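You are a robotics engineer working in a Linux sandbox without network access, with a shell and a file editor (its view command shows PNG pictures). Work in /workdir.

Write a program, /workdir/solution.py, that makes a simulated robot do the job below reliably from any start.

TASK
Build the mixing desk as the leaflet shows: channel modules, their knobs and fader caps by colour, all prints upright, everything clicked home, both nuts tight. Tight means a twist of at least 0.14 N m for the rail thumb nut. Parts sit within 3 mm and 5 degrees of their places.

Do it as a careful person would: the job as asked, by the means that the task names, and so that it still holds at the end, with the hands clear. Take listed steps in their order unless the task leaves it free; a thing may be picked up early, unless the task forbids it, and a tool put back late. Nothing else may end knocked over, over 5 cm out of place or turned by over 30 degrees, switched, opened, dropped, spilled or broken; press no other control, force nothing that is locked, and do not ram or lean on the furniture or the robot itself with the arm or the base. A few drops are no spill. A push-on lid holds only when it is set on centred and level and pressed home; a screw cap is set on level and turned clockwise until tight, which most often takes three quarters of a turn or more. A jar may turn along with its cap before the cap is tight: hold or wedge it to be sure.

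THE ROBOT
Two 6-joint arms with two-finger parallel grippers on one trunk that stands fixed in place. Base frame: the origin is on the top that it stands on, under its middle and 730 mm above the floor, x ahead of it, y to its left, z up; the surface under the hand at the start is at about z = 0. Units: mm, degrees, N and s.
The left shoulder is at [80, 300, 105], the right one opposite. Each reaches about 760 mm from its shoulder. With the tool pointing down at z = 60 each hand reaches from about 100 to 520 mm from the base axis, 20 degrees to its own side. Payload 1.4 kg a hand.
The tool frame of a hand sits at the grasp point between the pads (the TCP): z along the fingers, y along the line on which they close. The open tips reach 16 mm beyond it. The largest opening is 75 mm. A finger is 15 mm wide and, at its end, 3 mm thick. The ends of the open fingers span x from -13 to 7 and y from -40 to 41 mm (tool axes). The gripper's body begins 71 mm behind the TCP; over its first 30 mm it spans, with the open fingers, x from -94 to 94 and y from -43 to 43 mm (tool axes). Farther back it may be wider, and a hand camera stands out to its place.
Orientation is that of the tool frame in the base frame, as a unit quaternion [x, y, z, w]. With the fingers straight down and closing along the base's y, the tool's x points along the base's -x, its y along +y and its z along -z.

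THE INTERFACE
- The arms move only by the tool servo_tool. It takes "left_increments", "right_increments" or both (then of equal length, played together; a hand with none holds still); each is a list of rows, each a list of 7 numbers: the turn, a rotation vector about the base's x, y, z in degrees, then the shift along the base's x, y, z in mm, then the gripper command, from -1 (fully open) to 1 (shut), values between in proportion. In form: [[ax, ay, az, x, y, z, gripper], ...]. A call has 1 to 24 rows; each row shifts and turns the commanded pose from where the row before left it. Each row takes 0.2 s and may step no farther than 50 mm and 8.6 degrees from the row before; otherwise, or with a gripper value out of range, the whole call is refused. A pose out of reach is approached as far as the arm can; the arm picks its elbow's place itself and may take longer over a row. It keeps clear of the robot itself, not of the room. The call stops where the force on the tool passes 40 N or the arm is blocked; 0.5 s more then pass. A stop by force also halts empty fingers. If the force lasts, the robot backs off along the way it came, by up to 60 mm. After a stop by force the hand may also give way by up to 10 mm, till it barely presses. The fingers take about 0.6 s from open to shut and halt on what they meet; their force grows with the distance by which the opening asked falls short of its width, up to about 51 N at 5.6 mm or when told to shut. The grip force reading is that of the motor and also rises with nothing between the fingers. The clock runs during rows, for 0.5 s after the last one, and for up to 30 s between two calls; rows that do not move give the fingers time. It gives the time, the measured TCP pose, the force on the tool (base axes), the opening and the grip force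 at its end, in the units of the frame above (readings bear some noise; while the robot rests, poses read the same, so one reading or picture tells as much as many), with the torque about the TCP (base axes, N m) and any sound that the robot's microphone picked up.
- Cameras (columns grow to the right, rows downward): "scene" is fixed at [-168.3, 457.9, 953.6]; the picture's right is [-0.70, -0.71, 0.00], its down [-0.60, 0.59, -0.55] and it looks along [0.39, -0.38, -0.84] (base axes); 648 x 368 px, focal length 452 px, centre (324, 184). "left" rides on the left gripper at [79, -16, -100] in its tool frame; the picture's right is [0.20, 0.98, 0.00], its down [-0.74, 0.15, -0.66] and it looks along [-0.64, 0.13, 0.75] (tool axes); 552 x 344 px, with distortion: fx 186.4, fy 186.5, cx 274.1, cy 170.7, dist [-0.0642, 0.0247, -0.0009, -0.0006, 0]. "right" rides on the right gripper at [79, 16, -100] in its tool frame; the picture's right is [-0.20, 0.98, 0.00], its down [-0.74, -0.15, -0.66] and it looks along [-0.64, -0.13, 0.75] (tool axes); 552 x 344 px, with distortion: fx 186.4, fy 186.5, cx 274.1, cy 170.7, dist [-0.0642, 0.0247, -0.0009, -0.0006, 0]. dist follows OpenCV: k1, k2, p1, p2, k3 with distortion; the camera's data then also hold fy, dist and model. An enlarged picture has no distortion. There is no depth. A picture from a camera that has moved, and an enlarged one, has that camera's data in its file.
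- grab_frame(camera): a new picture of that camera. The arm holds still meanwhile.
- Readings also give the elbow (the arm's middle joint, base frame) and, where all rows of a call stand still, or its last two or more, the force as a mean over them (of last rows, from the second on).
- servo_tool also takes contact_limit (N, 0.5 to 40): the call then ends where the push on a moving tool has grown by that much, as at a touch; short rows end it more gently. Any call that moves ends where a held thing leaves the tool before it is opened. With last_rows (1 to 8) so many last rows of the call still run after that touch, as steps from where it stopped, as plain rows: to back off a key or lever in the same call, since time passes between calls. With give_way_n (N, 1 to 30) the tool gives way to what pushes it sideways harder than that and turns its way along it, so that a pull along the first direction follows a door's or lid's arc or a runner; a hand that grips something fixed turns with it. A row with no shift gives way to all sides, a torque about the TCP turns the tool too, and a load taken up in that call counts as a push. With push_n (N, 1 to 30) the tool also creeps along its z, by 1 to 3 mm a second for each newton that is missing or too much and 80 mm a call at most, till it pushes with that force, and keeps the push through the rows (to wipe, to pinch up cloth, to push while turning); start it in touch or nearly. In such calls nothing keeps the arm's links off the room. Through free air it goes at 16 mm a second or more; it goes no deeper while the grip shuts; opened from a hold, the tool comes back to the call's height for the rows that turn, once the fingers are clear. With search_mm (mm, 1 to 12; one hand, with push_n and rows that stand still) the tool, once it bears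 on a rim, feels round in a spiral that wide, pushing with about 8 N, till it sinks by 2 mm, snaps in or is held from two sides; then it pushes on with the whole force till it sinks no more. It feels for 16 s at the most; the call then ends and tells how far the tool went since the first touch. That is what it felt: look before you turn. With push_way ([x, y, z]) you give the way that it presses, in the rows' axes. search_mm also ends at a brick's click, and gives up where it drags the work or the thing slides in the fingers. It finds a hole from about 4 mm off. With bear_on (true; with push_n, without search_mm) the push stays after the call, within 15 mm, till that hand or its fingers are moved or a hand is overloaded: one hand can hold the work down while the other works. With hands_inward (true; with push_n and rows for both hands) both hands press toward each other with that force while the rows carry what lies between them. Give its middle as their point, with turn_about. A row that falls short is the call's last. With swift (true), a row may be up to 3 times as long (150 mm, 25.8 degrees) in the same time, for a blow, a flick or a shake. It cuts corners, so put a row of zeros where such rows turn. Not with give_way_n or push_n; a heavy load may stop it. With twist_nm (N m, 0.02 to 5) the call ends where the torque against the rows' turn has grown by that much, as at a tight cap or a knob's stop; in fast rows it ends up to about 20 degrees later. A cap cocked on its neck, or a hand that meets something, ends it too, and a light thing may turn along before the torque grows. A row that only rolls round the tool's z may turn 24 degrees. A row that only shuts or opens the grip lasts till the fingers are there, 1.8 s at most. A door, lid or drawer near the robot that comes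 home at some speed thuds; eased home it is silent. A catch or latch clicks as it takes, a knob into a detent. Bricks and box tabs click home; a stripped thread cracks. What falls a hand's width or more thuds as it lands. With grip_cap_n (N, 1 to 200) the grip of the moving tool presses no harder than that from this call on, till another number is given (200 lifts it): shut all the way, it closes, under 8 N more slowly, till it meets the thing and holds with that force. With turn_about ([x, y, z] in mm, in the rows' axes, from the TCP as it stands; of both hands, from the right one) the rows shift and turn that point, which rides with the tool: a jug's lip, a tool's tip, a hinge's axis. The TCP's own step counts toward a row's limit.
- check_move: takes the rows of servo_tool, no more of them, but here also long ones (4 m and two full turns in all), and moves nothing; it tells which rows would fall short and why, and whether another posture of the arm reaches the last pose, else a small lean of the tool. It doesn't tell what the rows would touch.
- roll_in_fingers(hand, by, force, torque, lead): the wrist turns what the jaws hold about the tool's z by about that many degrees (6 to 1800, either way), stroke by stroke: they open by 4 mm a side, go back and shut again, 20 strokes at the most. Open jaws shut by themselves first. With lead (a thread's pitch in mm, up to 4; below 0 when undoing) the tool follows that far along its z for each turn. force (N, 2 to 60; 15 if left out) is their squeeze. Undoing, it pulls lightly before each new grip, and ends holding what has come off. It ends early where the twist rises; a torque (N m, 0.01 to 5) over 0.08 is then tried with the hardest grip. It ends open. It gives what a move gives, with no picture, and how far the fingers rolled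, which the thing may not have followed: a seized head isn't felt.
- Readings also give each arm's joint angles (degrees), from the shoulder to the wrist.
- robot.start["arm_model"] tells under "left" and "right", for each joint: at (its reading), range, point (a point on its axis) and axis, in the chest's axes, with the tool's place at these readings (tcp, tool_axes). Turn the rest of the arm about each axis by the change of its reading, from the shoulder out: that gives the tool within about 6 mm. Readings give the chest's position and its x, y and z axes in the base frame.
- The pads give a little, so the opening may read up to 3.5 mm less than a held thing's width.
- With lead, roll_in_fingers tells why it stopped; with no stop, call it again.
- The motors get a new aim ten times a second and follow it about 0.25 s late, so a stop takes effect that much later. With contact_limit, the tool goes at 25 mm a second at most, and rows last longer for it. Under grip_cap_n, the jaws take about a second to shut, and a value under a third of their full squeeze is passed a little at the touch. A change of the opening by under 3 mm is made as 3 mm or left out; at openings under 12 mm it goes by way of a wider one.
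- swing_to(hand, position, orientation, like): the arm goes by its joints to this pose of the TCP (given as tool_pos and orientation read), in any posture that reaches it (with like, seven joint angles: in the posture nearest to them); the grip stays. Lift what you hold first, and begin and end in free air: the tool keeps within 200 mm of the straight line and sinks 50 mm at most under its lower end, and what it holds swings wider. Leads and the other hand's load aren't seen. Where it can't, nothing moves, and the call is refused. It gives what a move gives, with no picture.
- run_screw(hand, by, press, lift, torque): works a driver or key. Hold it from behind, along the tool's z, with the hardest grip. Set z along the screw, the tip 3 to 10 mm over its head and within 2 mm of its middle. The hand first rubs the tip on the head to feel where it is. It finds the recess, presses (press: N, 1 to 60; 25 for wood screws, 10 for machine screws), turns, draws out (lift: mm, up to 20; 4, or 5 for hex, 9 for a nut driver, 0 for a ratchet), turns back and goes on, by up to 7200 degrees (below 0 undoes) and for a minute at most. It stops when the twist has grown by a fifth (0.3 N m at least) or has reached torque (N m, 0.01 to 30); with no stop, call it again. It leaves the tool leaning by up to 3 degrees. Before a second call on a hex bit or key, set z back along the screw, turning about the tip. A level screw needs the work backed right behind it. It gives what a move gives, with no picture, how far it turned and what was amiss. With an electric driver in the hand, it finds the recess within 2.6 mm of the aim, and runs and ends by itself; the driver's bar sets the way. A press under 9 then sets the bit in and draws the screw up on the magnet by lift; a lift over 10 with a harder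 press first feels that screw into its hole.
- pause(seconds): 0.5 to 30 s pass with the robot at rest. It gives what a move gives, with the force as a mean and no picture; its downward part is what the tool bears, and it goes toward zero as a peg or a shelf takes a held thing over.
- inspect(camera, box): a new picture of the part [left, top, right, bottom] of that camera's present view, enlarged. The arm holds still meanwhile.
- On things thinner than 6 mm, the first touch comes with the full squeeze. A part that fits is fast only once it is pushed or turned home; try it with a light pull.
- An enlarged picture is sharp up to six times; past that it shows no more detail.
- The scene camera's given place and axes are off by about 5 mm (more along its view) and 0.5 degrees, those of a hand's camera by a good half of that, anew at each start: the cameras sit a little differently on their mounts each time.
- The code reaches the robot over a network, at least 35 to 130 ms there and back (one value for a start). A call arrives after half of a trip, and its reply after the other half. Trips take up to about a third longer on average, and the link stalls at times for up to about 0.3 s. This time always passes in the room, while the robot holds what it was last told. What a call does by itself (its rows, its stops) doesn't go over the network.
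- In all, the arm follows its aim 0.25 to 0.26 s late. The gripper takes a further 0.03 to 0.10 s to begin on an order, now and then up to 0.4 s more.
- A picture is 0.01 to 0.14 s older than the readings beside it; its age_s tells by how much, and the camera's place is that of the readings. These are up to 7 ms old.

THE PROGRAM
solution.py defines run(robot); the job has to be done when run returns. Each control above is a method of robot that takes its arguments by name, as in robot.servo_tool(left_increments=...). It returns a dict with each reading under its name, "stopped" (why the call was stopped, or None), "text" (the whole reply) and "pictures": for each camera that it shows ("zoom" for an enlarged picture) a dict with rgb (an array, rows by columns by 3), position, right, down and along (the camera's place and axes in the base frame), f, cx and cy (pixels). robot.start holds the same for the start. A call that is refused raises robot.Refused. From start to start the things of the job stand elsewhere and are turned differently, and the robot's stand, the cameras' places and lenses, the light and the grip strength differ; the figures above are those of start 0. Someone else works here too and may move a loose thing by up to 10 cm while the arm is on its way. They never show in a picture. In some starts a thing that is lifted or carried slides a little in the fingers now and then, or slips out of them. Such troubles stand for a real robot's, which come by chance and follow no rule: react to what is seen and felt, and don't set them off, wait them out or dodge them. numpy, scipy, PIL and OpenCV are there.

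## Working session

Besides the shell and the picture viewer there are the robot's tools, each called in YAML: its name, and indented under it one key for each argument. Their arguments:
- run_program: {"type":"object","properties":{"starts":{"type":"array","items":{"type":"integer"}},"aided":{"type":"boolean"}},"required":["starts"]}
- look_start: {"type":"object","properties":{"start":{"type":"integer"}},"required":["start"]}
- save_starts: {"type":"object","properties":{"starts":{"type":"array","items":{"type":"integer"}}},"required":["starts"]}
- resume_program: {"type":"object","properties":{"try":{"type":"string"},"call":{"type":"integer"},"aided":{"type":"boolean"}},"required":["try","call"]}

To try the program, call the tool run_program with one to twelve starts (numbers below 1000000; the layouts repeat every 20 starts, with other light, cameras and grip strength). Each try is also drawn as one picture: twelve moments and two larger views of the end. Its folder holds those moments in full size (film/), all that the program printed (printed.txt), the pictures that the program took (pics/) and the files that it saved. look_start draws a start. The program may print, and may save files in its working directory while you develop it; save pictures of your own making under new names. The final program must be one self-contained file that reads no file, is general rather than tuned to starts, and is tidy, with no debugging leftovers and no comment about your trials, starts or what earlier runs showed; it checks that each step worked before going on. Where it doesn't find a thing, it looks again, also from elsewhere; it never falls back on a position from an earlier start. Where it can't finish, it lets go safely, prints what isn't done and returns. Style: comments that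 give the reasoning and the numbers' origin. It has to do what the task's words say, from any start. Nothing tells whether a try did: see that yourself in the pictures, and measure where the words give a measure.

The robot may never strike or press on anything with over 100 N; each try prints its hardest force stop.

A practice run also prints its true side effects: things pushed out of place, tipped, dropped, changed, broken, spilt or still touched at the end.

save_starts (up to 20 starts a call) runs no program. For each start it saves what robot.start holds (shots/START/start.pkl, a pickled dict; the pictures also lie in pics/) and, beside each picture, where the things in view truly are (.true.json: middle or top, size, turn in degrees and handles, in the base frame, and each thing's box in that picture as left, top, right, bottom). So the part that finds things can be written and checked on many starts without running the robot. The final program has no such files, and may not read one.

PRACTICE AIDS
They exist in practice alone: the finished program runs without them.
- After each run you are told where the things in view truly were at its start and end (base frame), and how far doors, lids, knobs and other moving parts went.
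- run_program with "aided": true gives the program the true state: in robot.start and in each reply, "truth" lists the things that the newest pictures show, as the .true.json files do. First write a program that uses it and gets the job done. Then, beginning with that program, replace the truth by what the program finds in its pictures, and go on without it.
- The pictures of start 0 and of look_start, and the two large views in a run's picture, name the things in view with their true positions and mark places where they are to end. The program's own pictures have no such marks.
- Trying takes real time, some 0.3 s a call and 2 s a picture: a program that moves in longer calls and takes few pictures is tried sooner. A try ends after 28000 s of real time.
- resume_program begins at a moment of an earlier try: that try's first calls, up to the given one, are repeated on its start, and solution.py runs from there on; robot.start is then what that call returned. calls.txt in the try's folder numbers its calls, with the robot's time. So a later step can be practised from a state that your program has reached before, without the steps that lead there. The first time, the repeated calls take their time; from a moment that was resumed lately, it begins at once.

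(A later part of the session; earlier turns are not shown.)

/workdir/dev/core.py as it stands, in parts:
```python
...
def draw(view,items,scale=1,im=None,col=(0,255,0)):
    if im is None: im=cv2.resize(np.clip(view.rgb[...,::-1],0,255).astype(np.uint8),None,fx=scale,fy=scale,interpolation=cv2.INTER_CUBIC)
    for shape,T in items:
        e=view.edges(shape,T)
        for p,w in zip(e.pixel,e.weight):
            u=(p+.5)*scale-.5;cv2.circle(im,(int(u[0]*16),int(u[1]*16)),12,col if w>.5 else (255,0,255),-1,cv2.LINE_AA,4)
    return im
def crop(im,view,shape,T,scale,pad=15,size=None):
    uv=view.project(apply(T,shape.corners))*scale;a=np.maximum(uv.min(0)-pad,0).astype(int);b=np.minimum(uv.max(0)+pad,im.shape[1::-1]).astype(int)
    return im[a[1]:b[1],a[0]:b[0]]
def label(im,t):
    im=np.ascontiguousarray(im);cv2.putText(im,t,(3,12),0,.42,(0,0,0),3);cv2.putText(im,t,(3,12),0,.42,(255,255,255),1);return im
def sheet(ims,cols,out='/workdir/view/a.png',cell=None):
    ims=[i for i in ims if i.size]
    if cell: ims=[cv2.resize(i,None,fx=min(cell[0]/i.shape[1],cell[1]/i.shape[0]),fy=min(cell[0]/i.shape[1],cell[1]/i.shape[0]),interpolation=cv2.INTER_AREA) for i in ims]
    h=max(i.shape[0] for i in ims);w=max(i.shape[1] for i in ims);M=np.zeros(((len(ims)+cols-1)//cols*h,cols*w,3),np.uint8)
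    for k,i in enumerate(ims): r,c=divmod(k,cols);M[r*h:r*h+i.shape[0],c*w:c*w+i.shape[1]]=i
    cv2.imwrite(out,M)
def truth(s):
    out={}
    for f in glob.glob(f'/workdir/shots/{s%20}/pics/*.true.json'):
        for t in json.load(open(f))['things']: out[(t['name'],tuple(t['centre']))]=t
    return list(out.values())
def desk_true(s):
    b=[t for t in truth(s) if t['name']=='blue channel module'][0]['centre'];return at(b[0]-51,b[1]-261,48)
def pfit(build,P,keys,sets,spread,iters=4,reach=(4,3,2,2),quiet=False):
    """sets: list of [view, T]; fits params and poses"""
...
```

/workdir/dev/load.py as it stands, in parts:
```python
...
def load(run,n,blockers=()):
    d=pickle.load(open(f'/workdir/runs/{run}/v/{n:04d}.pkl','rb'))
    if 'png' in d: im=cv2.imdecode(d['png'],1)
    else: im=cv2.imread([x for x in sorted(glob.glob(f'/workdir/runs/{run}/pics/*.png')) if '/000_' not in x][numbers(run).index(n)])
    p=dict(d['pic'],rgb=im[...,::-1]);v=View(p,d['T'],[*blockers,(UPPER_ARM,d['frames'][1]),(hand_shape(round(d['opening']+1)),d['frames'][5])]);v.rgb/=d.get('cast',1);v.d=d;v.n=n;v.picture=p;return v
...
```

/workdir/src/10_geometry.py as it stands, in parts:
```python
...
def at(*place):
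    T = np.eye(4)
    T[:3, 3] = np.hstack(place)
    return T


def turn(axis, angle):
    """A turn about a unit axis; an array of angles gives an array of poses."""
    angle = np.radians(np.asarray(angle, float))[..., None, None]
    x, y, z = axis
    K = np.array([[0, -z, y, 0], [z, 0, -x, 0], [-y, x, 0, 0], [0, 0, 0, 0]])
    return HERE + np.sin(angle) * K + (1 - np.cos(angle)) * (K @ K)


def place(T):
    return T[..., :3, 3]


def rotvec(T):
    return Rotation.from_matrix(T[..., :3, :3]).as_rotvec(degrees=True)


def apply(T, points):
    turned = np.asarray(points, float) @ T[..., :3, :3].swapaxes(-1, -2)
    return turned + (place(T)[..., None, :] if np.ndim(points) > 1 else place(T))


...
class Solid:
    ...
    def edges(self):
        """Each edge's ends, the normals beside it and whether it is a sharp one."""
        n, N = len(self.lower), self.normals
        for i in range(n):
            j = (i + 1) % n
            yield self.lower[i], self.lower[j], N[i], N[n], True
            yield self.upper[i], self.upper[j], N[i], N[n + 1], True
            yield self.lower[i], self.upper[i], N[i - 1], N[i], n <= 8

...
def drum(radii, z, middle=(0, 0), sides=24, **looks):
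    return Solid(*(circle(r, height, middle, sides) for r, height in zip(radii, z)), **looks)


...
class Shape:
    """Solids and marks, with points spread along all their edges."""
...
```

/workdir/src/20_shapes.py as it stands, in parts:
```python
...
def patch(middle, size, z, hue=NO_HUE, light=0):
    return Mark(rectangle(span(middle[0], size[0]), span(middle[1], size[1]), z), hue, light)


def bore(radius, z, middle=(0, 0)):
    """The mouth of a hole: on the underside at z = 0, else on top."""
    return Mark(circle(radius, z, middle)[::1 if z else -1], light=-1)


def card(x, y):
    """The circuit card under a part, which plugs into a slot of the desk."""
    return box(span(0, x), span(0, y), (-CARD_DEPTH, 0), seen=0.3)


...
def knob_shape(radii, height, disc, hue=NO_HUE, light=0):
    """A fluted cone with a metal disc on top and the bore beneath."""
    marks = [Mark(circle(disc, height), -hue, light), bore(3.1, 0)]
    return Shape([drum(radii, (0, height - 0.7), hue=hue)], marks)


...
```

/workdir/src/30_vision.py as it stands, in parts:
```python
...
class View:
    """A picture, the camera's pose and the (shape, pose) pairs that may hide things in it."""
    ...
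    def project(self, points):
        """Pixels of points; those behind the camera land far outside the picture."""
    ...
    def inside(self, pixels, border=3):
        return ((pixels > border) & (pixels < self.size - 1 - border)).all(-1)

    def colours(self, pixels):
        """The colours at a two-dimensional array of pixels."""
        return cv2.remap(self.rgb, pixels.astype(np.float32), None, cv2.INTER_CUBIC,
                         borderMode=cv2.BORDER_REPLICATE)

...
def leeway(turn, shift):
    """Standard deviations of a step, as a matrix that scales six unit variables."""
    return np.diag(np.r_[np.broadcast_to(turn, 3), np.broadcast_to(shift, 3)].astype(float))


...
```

View /workdir/view/a.png

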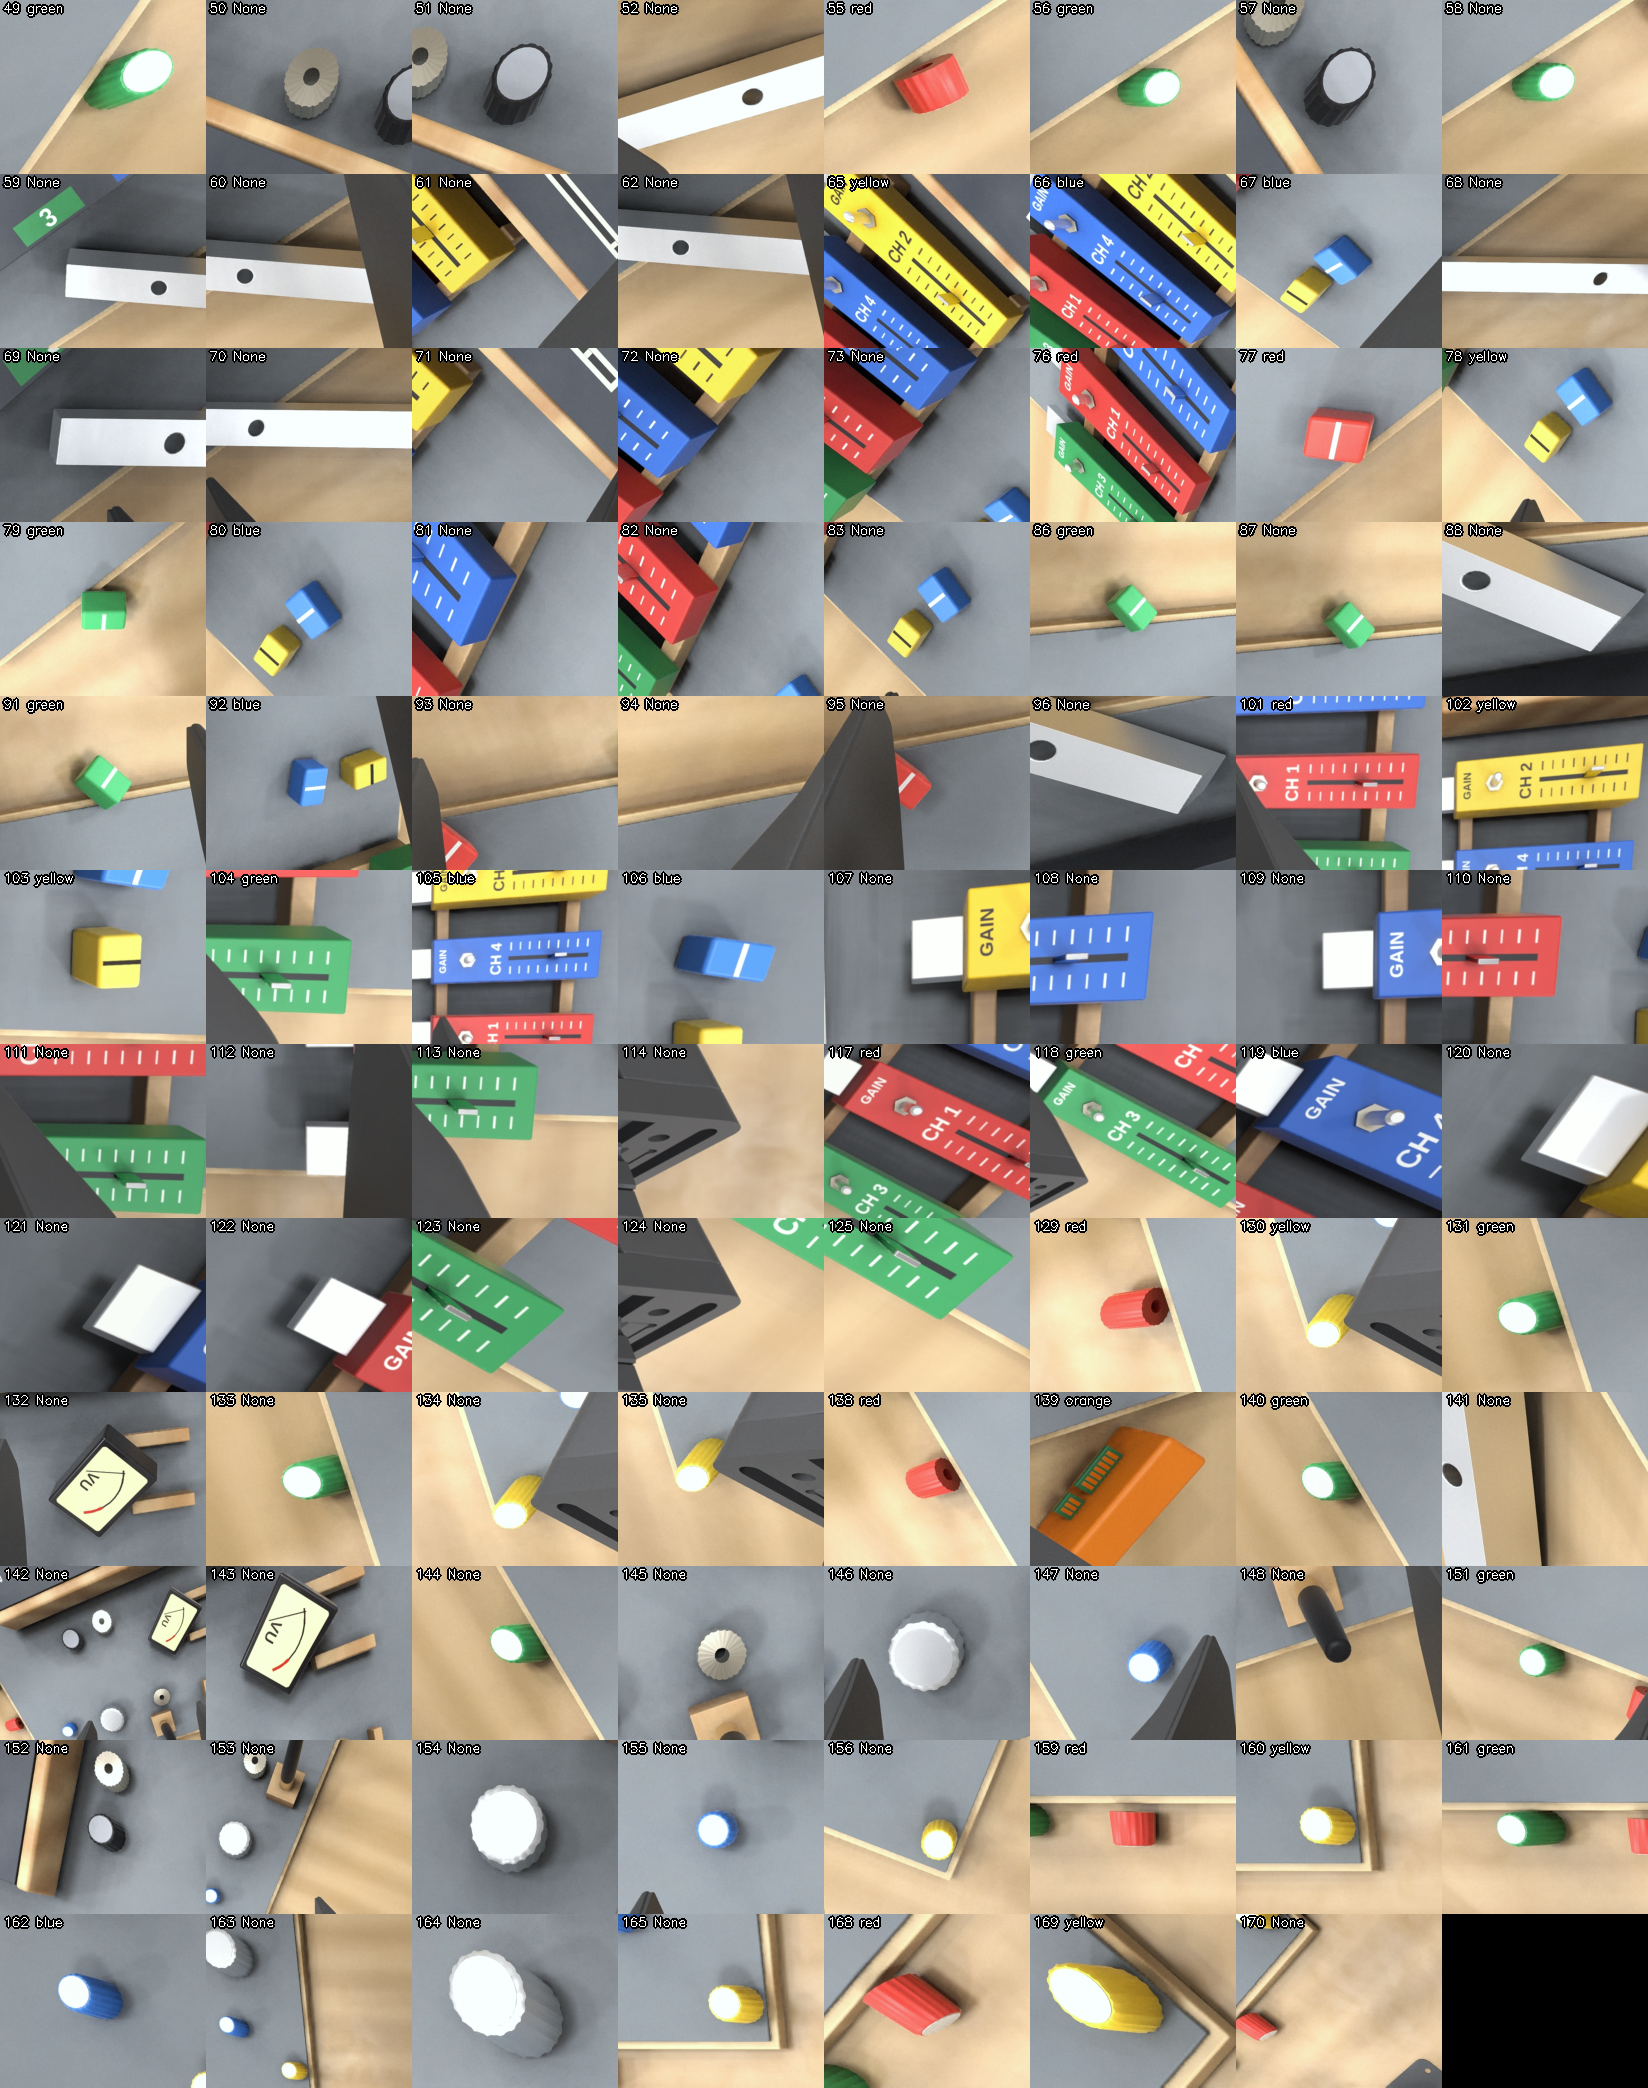

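```bash
cd /workdir; ls runs/016_start16 | head -20; cat > dev/ds.py <<'E'
from load import *
RUNS={int(r.split('start')[1]):os.path.basename(r) for r in glob.glob('/workdir/runs/016_start*')}
def zooms(s):
    out=[]
    for l in open(f'/workdir/runs/{RUNS[s]}/log.txt'):
        w=l.split(']',1)[1].split()
        if w[0] in('zoom',): out.append(int(w[1]))
    return out
def seeing(s,p,r=15,blockers=()):
    """zooms that show base-frame point p"""
    p=apply(inv(desk_true(s)),np.array(p,float));out=[]
    for n in zooms(s):
        d=pickle.load(open(f'/workdir/runs/{RUNS[s]}/v/{n:04d}.pkl','rb'))
        v=View(dict(d['pic'],rgb=np.zeros((344,552,3),np.uint8)),d['T']);k=v.focal[0]/((p-v.eye)@v.T[:3,2])
        if k>1.2 and v.inside(v.project(p),min(r*k,120)): out.append(load(RUNS[s],n,blockers))
    return out,p
E
cat > /tmp/t.py <<'E'
import sys;sys.path.insert(0,'/workdir/dev')
from ds import *
ims=[]
for s,p in [(2,(380,-340,29)),(4,(538,-264,29)),(7,(500,-264,29)),(12,(495,-252,29)),(19,(474,-413,26)),(5,(538,-280,27)),(2,(483,-283,29)),(19,(433,-283,29)),(7,(477,-148,25)),(2,(403,-395,59)),(19,(353,-395,59)),(7,(353,-245,59))]:
    V,q=seeing(s,p,25);print(s,[v.n for v in V])
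    for v in V[:2]: ims.append(label(draw(v,[])[:,40:-40],f'{s} {v.n}'))
sheet(ims,4,cell=(400,292))
E
python3 /tmp/t.py
```

```text
cal.pkl
calls.txt
film
film.png
log.txt
pics
printed.txt
solution.py
v
2 [112, 135]
4 [59]
7 [69, 190]
12 [70, 78]
19 [55, 72, 144, 148]
5 [77, 94, 98]
2 [113, 114, 136, 138]
19 [57, 59, 146]
7 [53, 60, 61, 191]
2 []
19 [68, 77]
7 [74]
```

View /workdir/view/a.png

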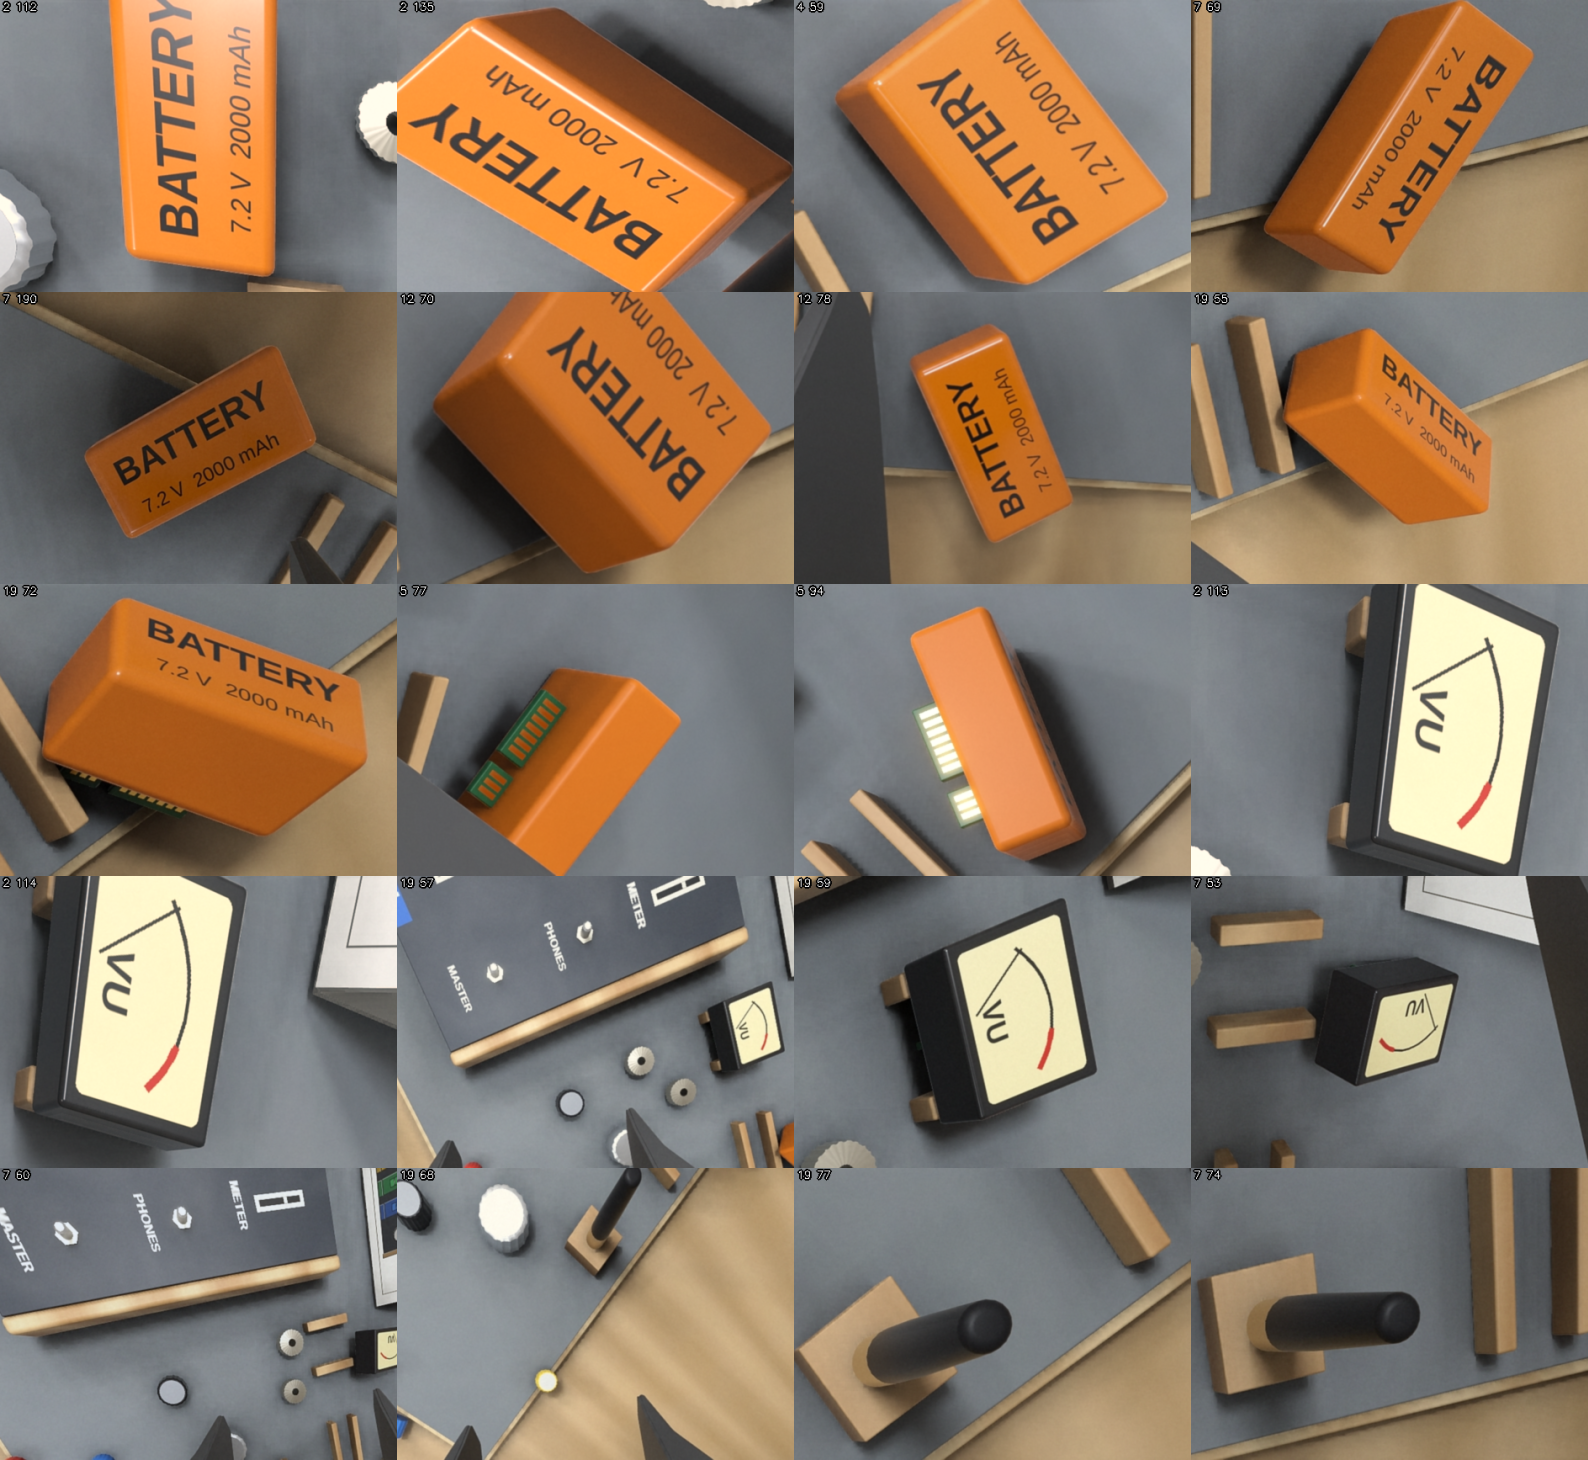

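```bash
cd /workdir; cat >> dev/ds.py <<'E'
def rectify(v,T,xr,yr,k=10):
    """picture of plane z=0 of T: up = +x, right = -y"""
    x=np.arange(xr[1],xr[0],-1/k)-.5/k;y=np.arange(yr[1],yr[0],-1/k)-.5/k
    G=np.stack([*np.meshgrid(x,y,indexing='ij'),0*x[:,None]*y],-1)
    return np.clip(v.colours(v.project(apply(T,G.reshape(-1,3))).reshape(len(x),len(y),2)),0,255).astype(np.uint8)[...,::-1].copy()
def gridded(im,xr,yr,k=10,step=5):
    for x in range(int(np.ceil(xr[0]/step))*step,int(xr[1])+1,step):
        r=int((xr[1]-x)*k);im[r:r+1,::4]=(255,0,255);cv2.putText(im,str(x),(0,r),0,.35,(255,255,255))
    for y in range(int(np.ceil(yr[0]/step))*step,int(yr[1])+1,step):
        c=int((yr[1]-y)*k);im[::4,c:c+1]=(255,0,255);cv2.putText(im,str(y),(c,10),0,.35,(255,255,255))
    return im
E
cat > /tmp/t.py <<'E'
import sys;sys.path.insert(0,'/workdir/dev')
from ds import *
def bat(P): return Shape([box((-P['w'],P['w']),(-P['l'],P['l']),(0,P['h']),2.0,hue=ORANGE),card(1.6,41)])
sets=[]
for s,p,yaw in [(2,(380,-340,29),89),(4,(538,-264,29),98),(7,(500,-264,29),-127),(12,(495,-252,29),121)]:
    V,q=seeing(s,p,25)
    for v in V: sets.append([v,at(q[:2],BOARD+11)@turn(Z,yaw+90)])
P=pfit(bat,dict(w=17,l=35,h=26),['w','h'],sets,leeway(2,2))
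ims=[]
for v,T in sets[:7:2]: print(place(T),rotvec(T));ims.append(gridded(rectify(v,T@at(0,0,26),(-20,20),(-38,38)),(-20,20),(-38,38)))
def met(P): return Shape([box((-P['w'],P['w']),(-P['l'],P['l']),(0,P['h']),1.5),card(29,1.6)],[patch((0,0),(P['fx'],P['fy']),P['h'],CREAM,1)])
sets=[]
for s,p,yaw in [(2,(483,-283,29),-90),(19,(433,-283,29),-90),(4,(483,-183,29),-90),(5,(483,-183,29),-90),(3,(483,-283,29),-90),(12,(433,-133,29),-90)]:
    V,q=seeing(s,p,25)
    for v in V:
        if v.focal[0]>500: sets.append([v,at(q[:2],BOARD+13)@turn(Z,yaw+90)])
P=pfit(met,dict(w=19,l=26,h=22,fx=30,fy=44),['w','h','fx','fy'],sets,leeway(2,2))
for v,T in sets[:]: print(place(T),rotvec(T))
for v,T in sets[2:4]: ims.append(gridded(rectify(v,T@at(0,0,P['h']),(-20,20),(-38,38)),(-20,20),(-38,38)))
sheet(ims,2)
E
python3 /tmp/t.py
```

```text
w=16.73(0.03) h=25.35(0.10)
scores [0.96 0.88 0.95 0.93 0.82 0.98 0.97]
[   0.31 -265.32  -24.2 ] [  3.3    0.58 178.61]
[ 158.62 -287.48  -27.72] [  -0.01   -0.14 -172.28]
[ 171.25 -340.94  -28.85] [ -0.32  -3.68 -36.62]
[ 166.32 -327.92  -27.58] [  -0.2     1.18 -149.25]
w=18.97(0.01) h=22.24(0.05) fx=31.45(0.02) fy=45.09(0.03)
scores [0.96 0.95 0.89 0.93 0.9  0.94 0.89 0.89 0.68 0.91 0.94 0.92 0.81 0.82 0.94 0.94 0.9  0.83 0.86]
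[ 104.4  -208.98  -24.9 ] [-0.43  0.   -0.06]
[ 104.46 -209.03  -24.99] [-0.56 -0.03 -0.11]
[ 103.77 -209.    -26.35] [-0.33 -0.83 -0.23]
[ 103.8  -209.11  -26.34] [-0.52 -0.91 -0.18]
[ 103.71 -206.62  -27.52] [-0.23  0.3  -0.09]
[ 104.03 -207.28  -25.74] [-0.15 -0.7  -0.21]
[ 102.96 -206.42  -25.41] [-0.35  0.01  0.03]
[ 102.96 -206.53  -25.45] [-0.71  0.12 -0.04]
[ 104.77 -205.08  -25.87] [ 0.06 -2.21 -1.09]
[ 104.15 -206.44  -25.84] [-0.13  0.31  0.  ]
[ 103.22 -205.62  -25.12] [-0.23  0.26  0.08]
[ 104.9  -206.38  -24.02] [-0.08 -1.29 -0.19]
[ 101.74 -206.1   -28.22] [3.95 1.98 0.05]
[ 101.69 -206.09  -27.91] [3.95 1.86 0.01]
[ 103.6  -207.55  -26.06] [-0.27 -0.03  0.06]
[ 103.59 -207.57  -26.  ] [-0.27 -0.03  0.05]
[ 103.13 -207.77  -25.97] [-0.64  0.15  0.1 ]
[ 103.97 -208.87  -26.79] [-0.77 -0.98  0.07]
[ 103.97 -208.55  -26.18] [-0.06 -0.2  -0.05]
```

View /workdir/view/a.png

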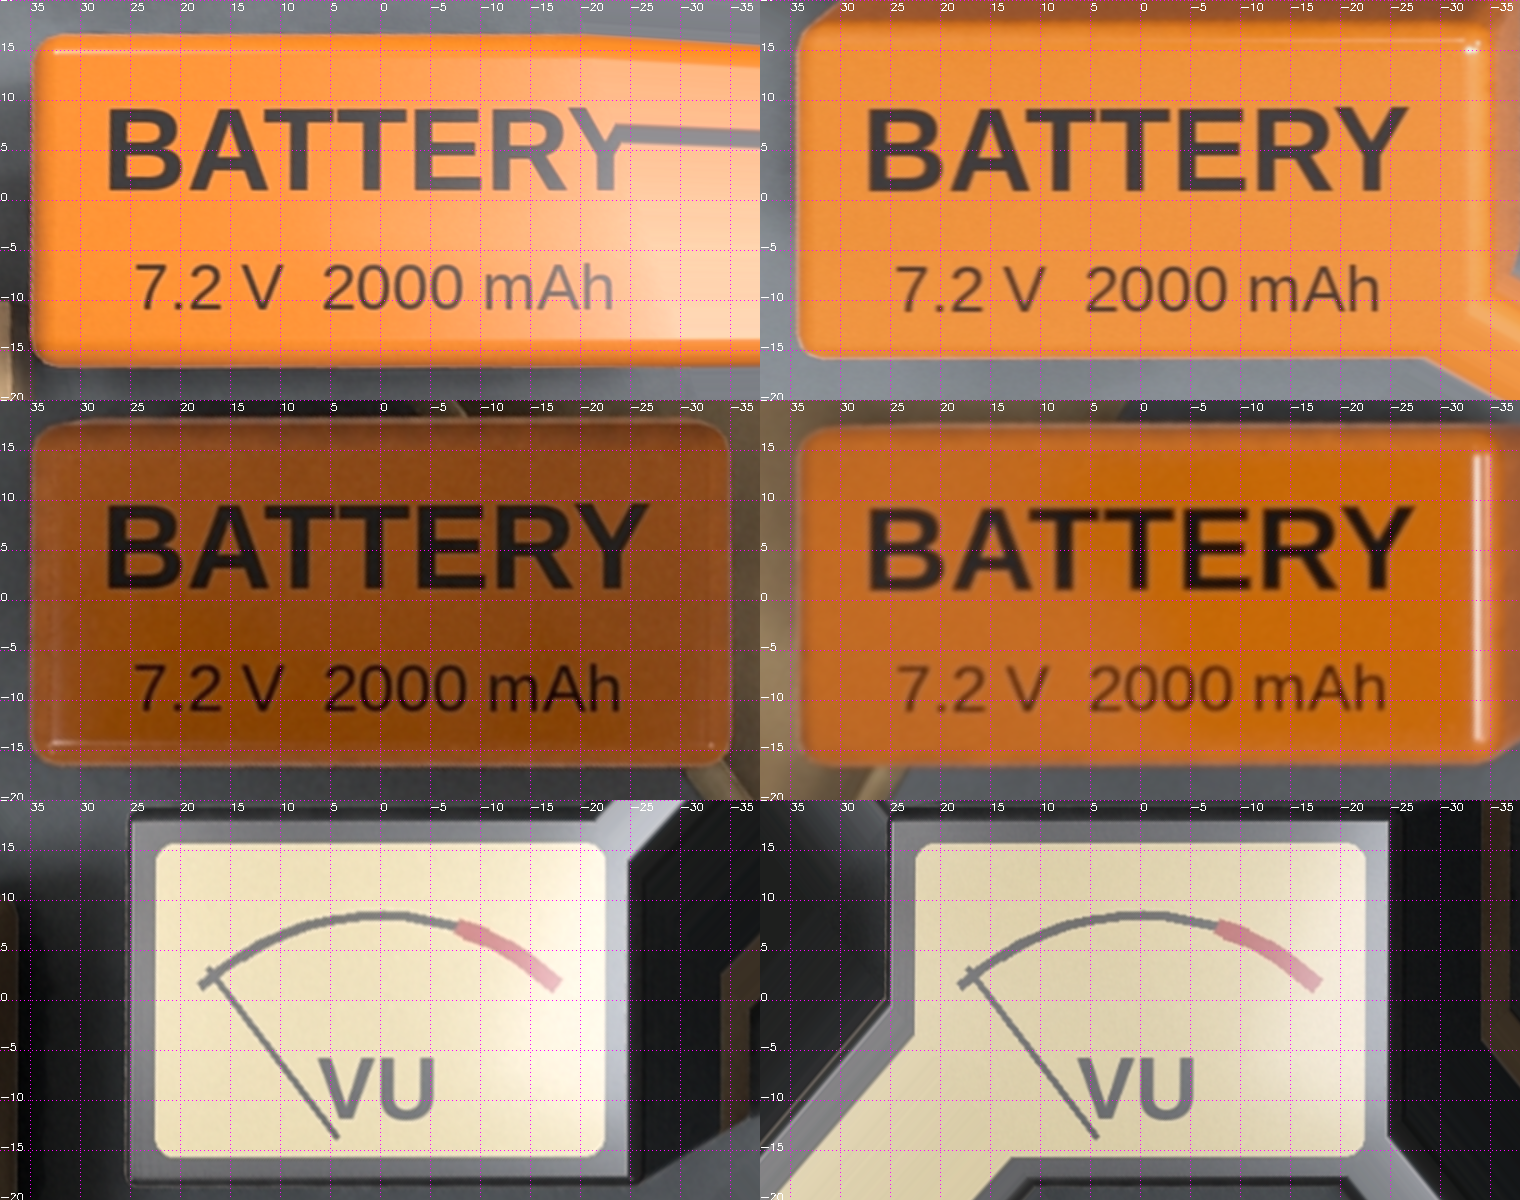

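```bash
cd /workdir; cat > /tmp/t.py <<'E'
import sys;sys.path.insert(0,'/workdir/dev')
from ds import *
ims=[]
def show(S,sets,k=4):
    for v,T in sets[:k]: ims.append(label(crop(draw(v,[(S,T)],2),v,S,T,2,30),str(v.n)))
def gather(L,z,r=15,minf=600):
    sets=[]
    for s,p,*yaw in L:
        V,q=seeing(s,p,r)
        sets+=[[v,at(q[:2],z)@turn(Z,yaw[0]+90 if yaw else 0)] for v in V if v.focal[0]>minf]
    return sets
def kn(P): return knob_shape((P['r0'],P['r1']),P['h'],P['d'],light=1)
sets=gather([(19,(322,-338,20)),(2,(324,-376,20))],BOARD,17)
print([(t['name'],t['size']) for s in range(20) for t in truth(s) if 'master' in t['name']])
P=pfit(kn,dict(r0=17,r1=16,h=20,d=14),['r0','r1','d'],sets,leeway(1,2));show(kn(P),sets);print([place(T) for v,T in sets])
sets=gather([(19,(288,-285,19)),(2,(353,-263,19)),(16,(329,-259,19)),(7,(288,-135,19))],BOARD)
P=pfit(kn,dict(r0=11.8,r1=10.9,h=17,d=9.2),['r0','r1','d'],sets,leeway(1,2));show(kn(P),sets)
def ae(P): return Shape([drum((P['r1'],P['r2']),(P['c'],73)),drum((P['r0'],P['r0']),(0,P['c']),hue=WOOD),drum((3,3),(-15,0),sides=12,seen=0)])
sets=gather([(19,(353,-395,45)),(2,(403,-395,45)),(16,(403,-395,45)),(7,(353,-245,45)),(4,(403,-295,45)),(5,(403,-295,45)),(3,(403,-395,45)),(12,(353,-245,45))],BOARD+18,10,400)
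P=pfit(ae,dict(r0=6.5,r1=6,r2=5.5,c=6),['r0','r1','r2','c'],sets,leeway(.5,2));show(ae(P),sets,8);print([place(T) for v,T in sets])
def ra(P): return Shape([box((-P['w'],P['w']),(-98,98),(0,P['h']))],[bore(P['r'],z,(0,y)) for z in (0,P['h']) for y in (-P['y'],P['y'])],3)
sets=[]
for s,p,yaw in [(19,(113,-58,10),86),(2,(139,-117,10),104),(3,(139,-91,10),-69)]:
    for e in (-75,0,75):
        V,q=seeing(s,np.add(p,e*np.array([np.cos(np.radians(yaw)),np.sin(np.radians(yaw)),0])),5);q=apply(inv(desk_true(s)),np.array(p,float))
        sets+=[[v,at(q[:2],TABLE)@turn(Z,yaw+90)] for v in V]
P=pfit(ra,dict(w=9,h=20,r=3.5,y=52),['h','r','y'],sets,leeway(1,2));show(ra(P),sets,4)
sheet(ims,5,cell=(320,300))
E
python3 /tmp/t.py
```

```text
[]
r0=17.16(0.08) r1=16.04(0.07) d=13.59(0.07)
scores [0.55 0.41]
[array([  -7.79, -261.28,  -39.61]), array([ -54.47, -302.2 ,  -36.17])]
r0=11.82(0.04) r1=10.87(0.03) d=9.26(0.03)
scores [0.86 0.82 0.84 0.8  0.81 0.81 0.89]
r0=6.41(0.03) r1=6.55(0.02) r2=4.92(0.02) c=6.61(0.14)
scores [0.49 0.59 0.69 0.47 0.62 0.85 0.77 0.59 0.63 0.54 0.7  0.71 0.63 0.58 0.5  0.45 0.6  0.56]
[array([  24.11, -318.42,  -16.72]), array([  23.68, -318.33,  -16.49]), array([  24.78, -320.21,  -21.36]), array([  22.94, -320.78,  -14.44]), array([  20.34, -317.67,  -16.88]), array([  20.43, -319.83,  -16.46]), array([  23.09, -317.69,  -22.38]), array([  24.97, -319.22,  -16.37]), array([  19.7 , -319.56,  -16.83]), array([  22.11, -318.99,  -19.94]), array([  24.01, -318.65,  -22.39]), array([  27.72, -321.03,  -20.68]), array([  24.93, -317.43,  -17.82]), array([  24.76, -320.8 ,  -16.69]), array([  21.83, -318.55,  -17.78]), array([  23.1 , -319.55,  -14.82]), array([  24.9 , -319.9 ,  -17.94]), array([  24.82, -319.99,  -18.41])]
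h=20.13(0.05) r=3.86(0.01) y=52.08(0.04)
scores [0.9  0.9  0.84 0.9  0.9  0.9  0.9  0.9  0.9  0.9  0.85 0.77 0.85 0.77 0.85 0.77 0.84 0.78 0.86 0.92 0.84 0.78 0.86 0.94 0.92 0.87 0.76 0.78 0.86 0.94 0.92]
```

View /workdir/view/a.png

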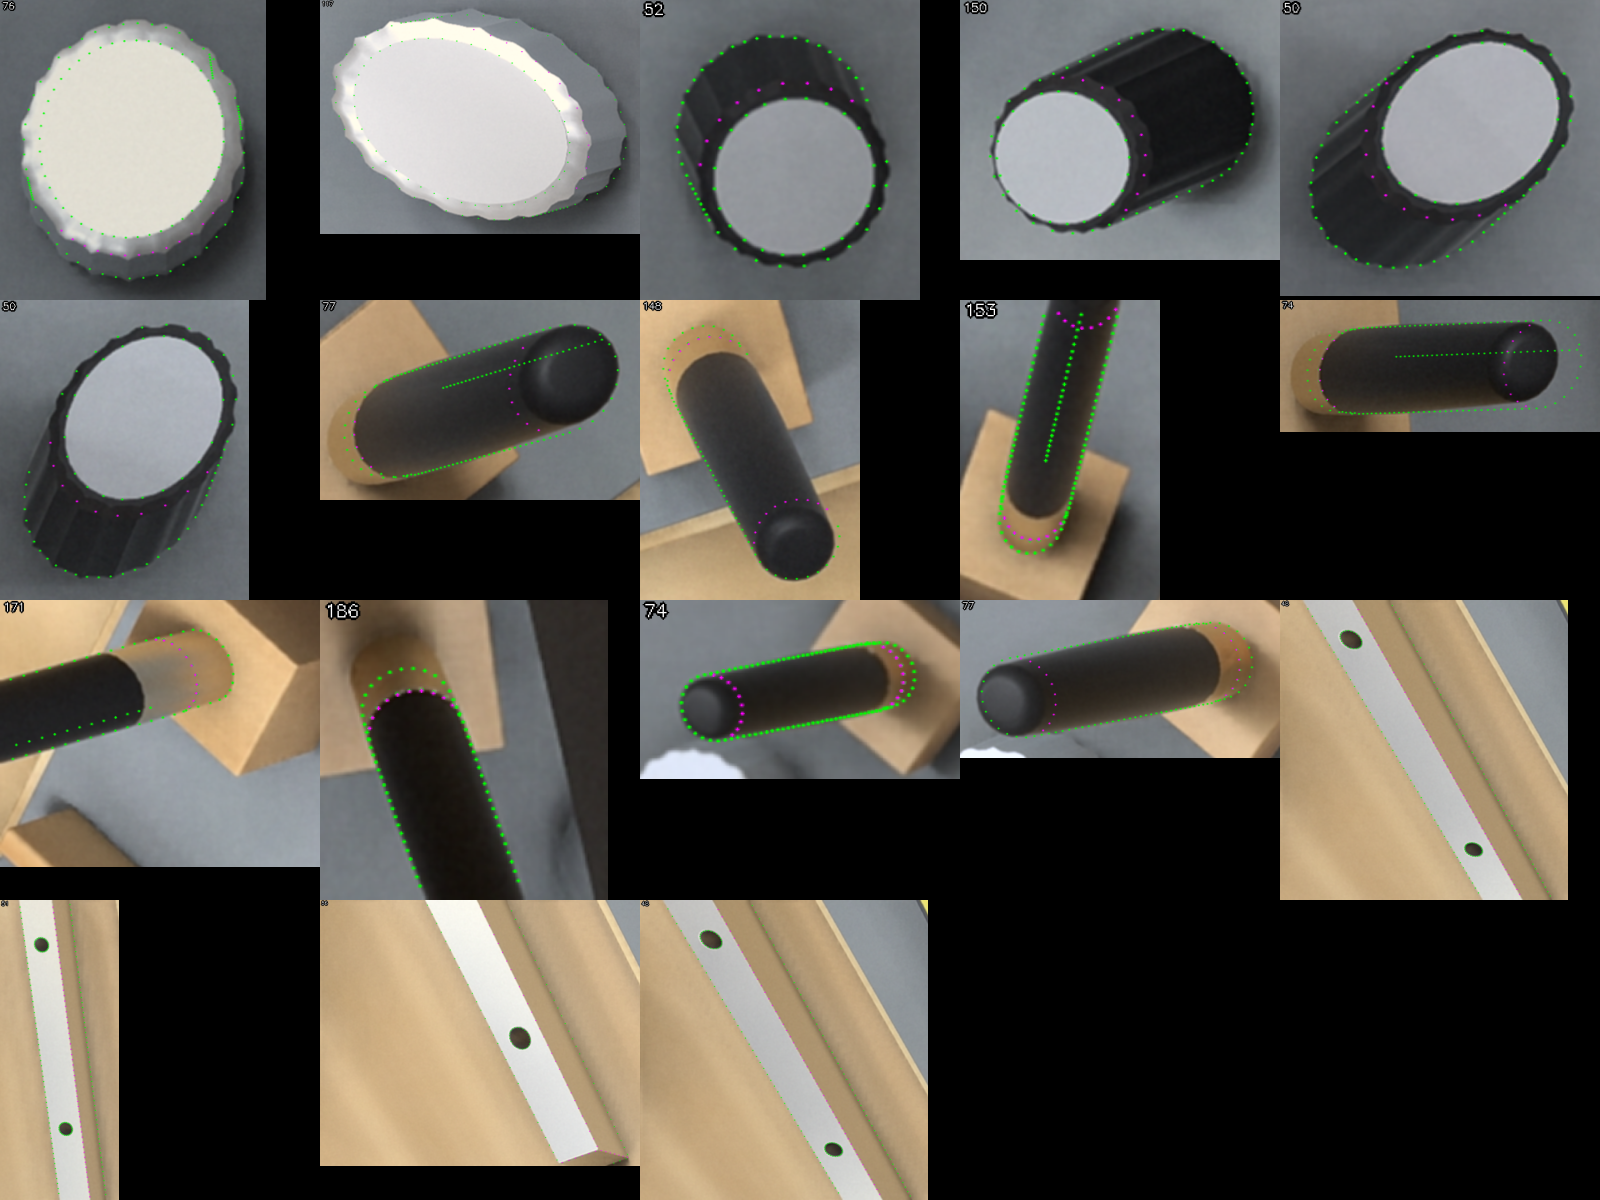

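```bash
cd /workdir; sed -i 's/yield self.lower\[i\], self.upper\[i\], N\[i - 1\], N\[i\], n <= 8/yield self.lower[j], self.upper[j], N[i], N[j], n <= 8/' src/10_geometry.py; cat > /tmp/t.py <<'E'
import sys;sys.path.insert(0,'/workdir/dev')
from ds import *
ims=[]
def show(S,sets,k=4):
    for v,T in sets[:k]: ims.append(label(crop(draw(v,[(S,T)],2),v,S,T,2,30),str(v.n)))
def gather(L,z,r=15,minf=600):
    sets=[]
    for s,p,*yaw in L:
        V,q=seeing(s,p,r)
        sets+=[[v,at(q[:2],z)@turn(Z,yaw[0]+90 if yaw else 0)] for v in V if v.focal[0]>minf]
    return sets
def ae(P): return Shape([drum((P['r1'],P['r2']),(P['c'],P['h'])),drum((P['r0'],P['r0']),(0,P['c'])),drum((3,3),(-15,0),sides=12,seen=0)])
sets=gather([(19,(353,-395,45)),(2,(403,-395,45)),(16,(403,-395,45)),(7,(353,-245,45)),(4,(403,-295,45)),(5,(403,-295,45)),(3,(403,-395,45)),(12,(353,-245,45))],BOARD+18,10,400)
P=pfit(ae,dict(r0=6.5,r1=6.2,r2=5.2,c=13,h=74),['r0','r1','r2','c','h'],sets,leeway(.3,1.5),iters=6);show(ae(P),sets,10);print(np.mean([place(T) for v,T in sets],0),np.std([place(T) for v,T in sets],0))
# undersides / sides
for s,p in [(19,(142,166,8)),(19,(223,355,8)),(12,(145,473,8)),(4,(166,-165,9)),(4,(197,-248,9)),(4,(171,12,9)),(3,(406,335,26))]:
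    V,q=seeing(s,p,10)
    for v in V[:2]: ims.append(label(draw(v,[])[:,70:-70],f'{s} {v.n}'))
sheet(ims,6,cell=(270,230))
E
python3 /tmp/t.py
```

```text
r0=6.43(0.02) r1=6.61(0.01) r2=4.55(0.01) c=13.00(4.47) h=73.70(0.14)
scores [0.81 0.78 0.88 0.78 0.75 0.88 0.88 0.8  0.77 0.79 0.88 0.86 0.77 0.78 0.74 0.8  0.78 0.77]
[  23.43 -319.3   -18.99] [1.62 1.17 1.91]
```

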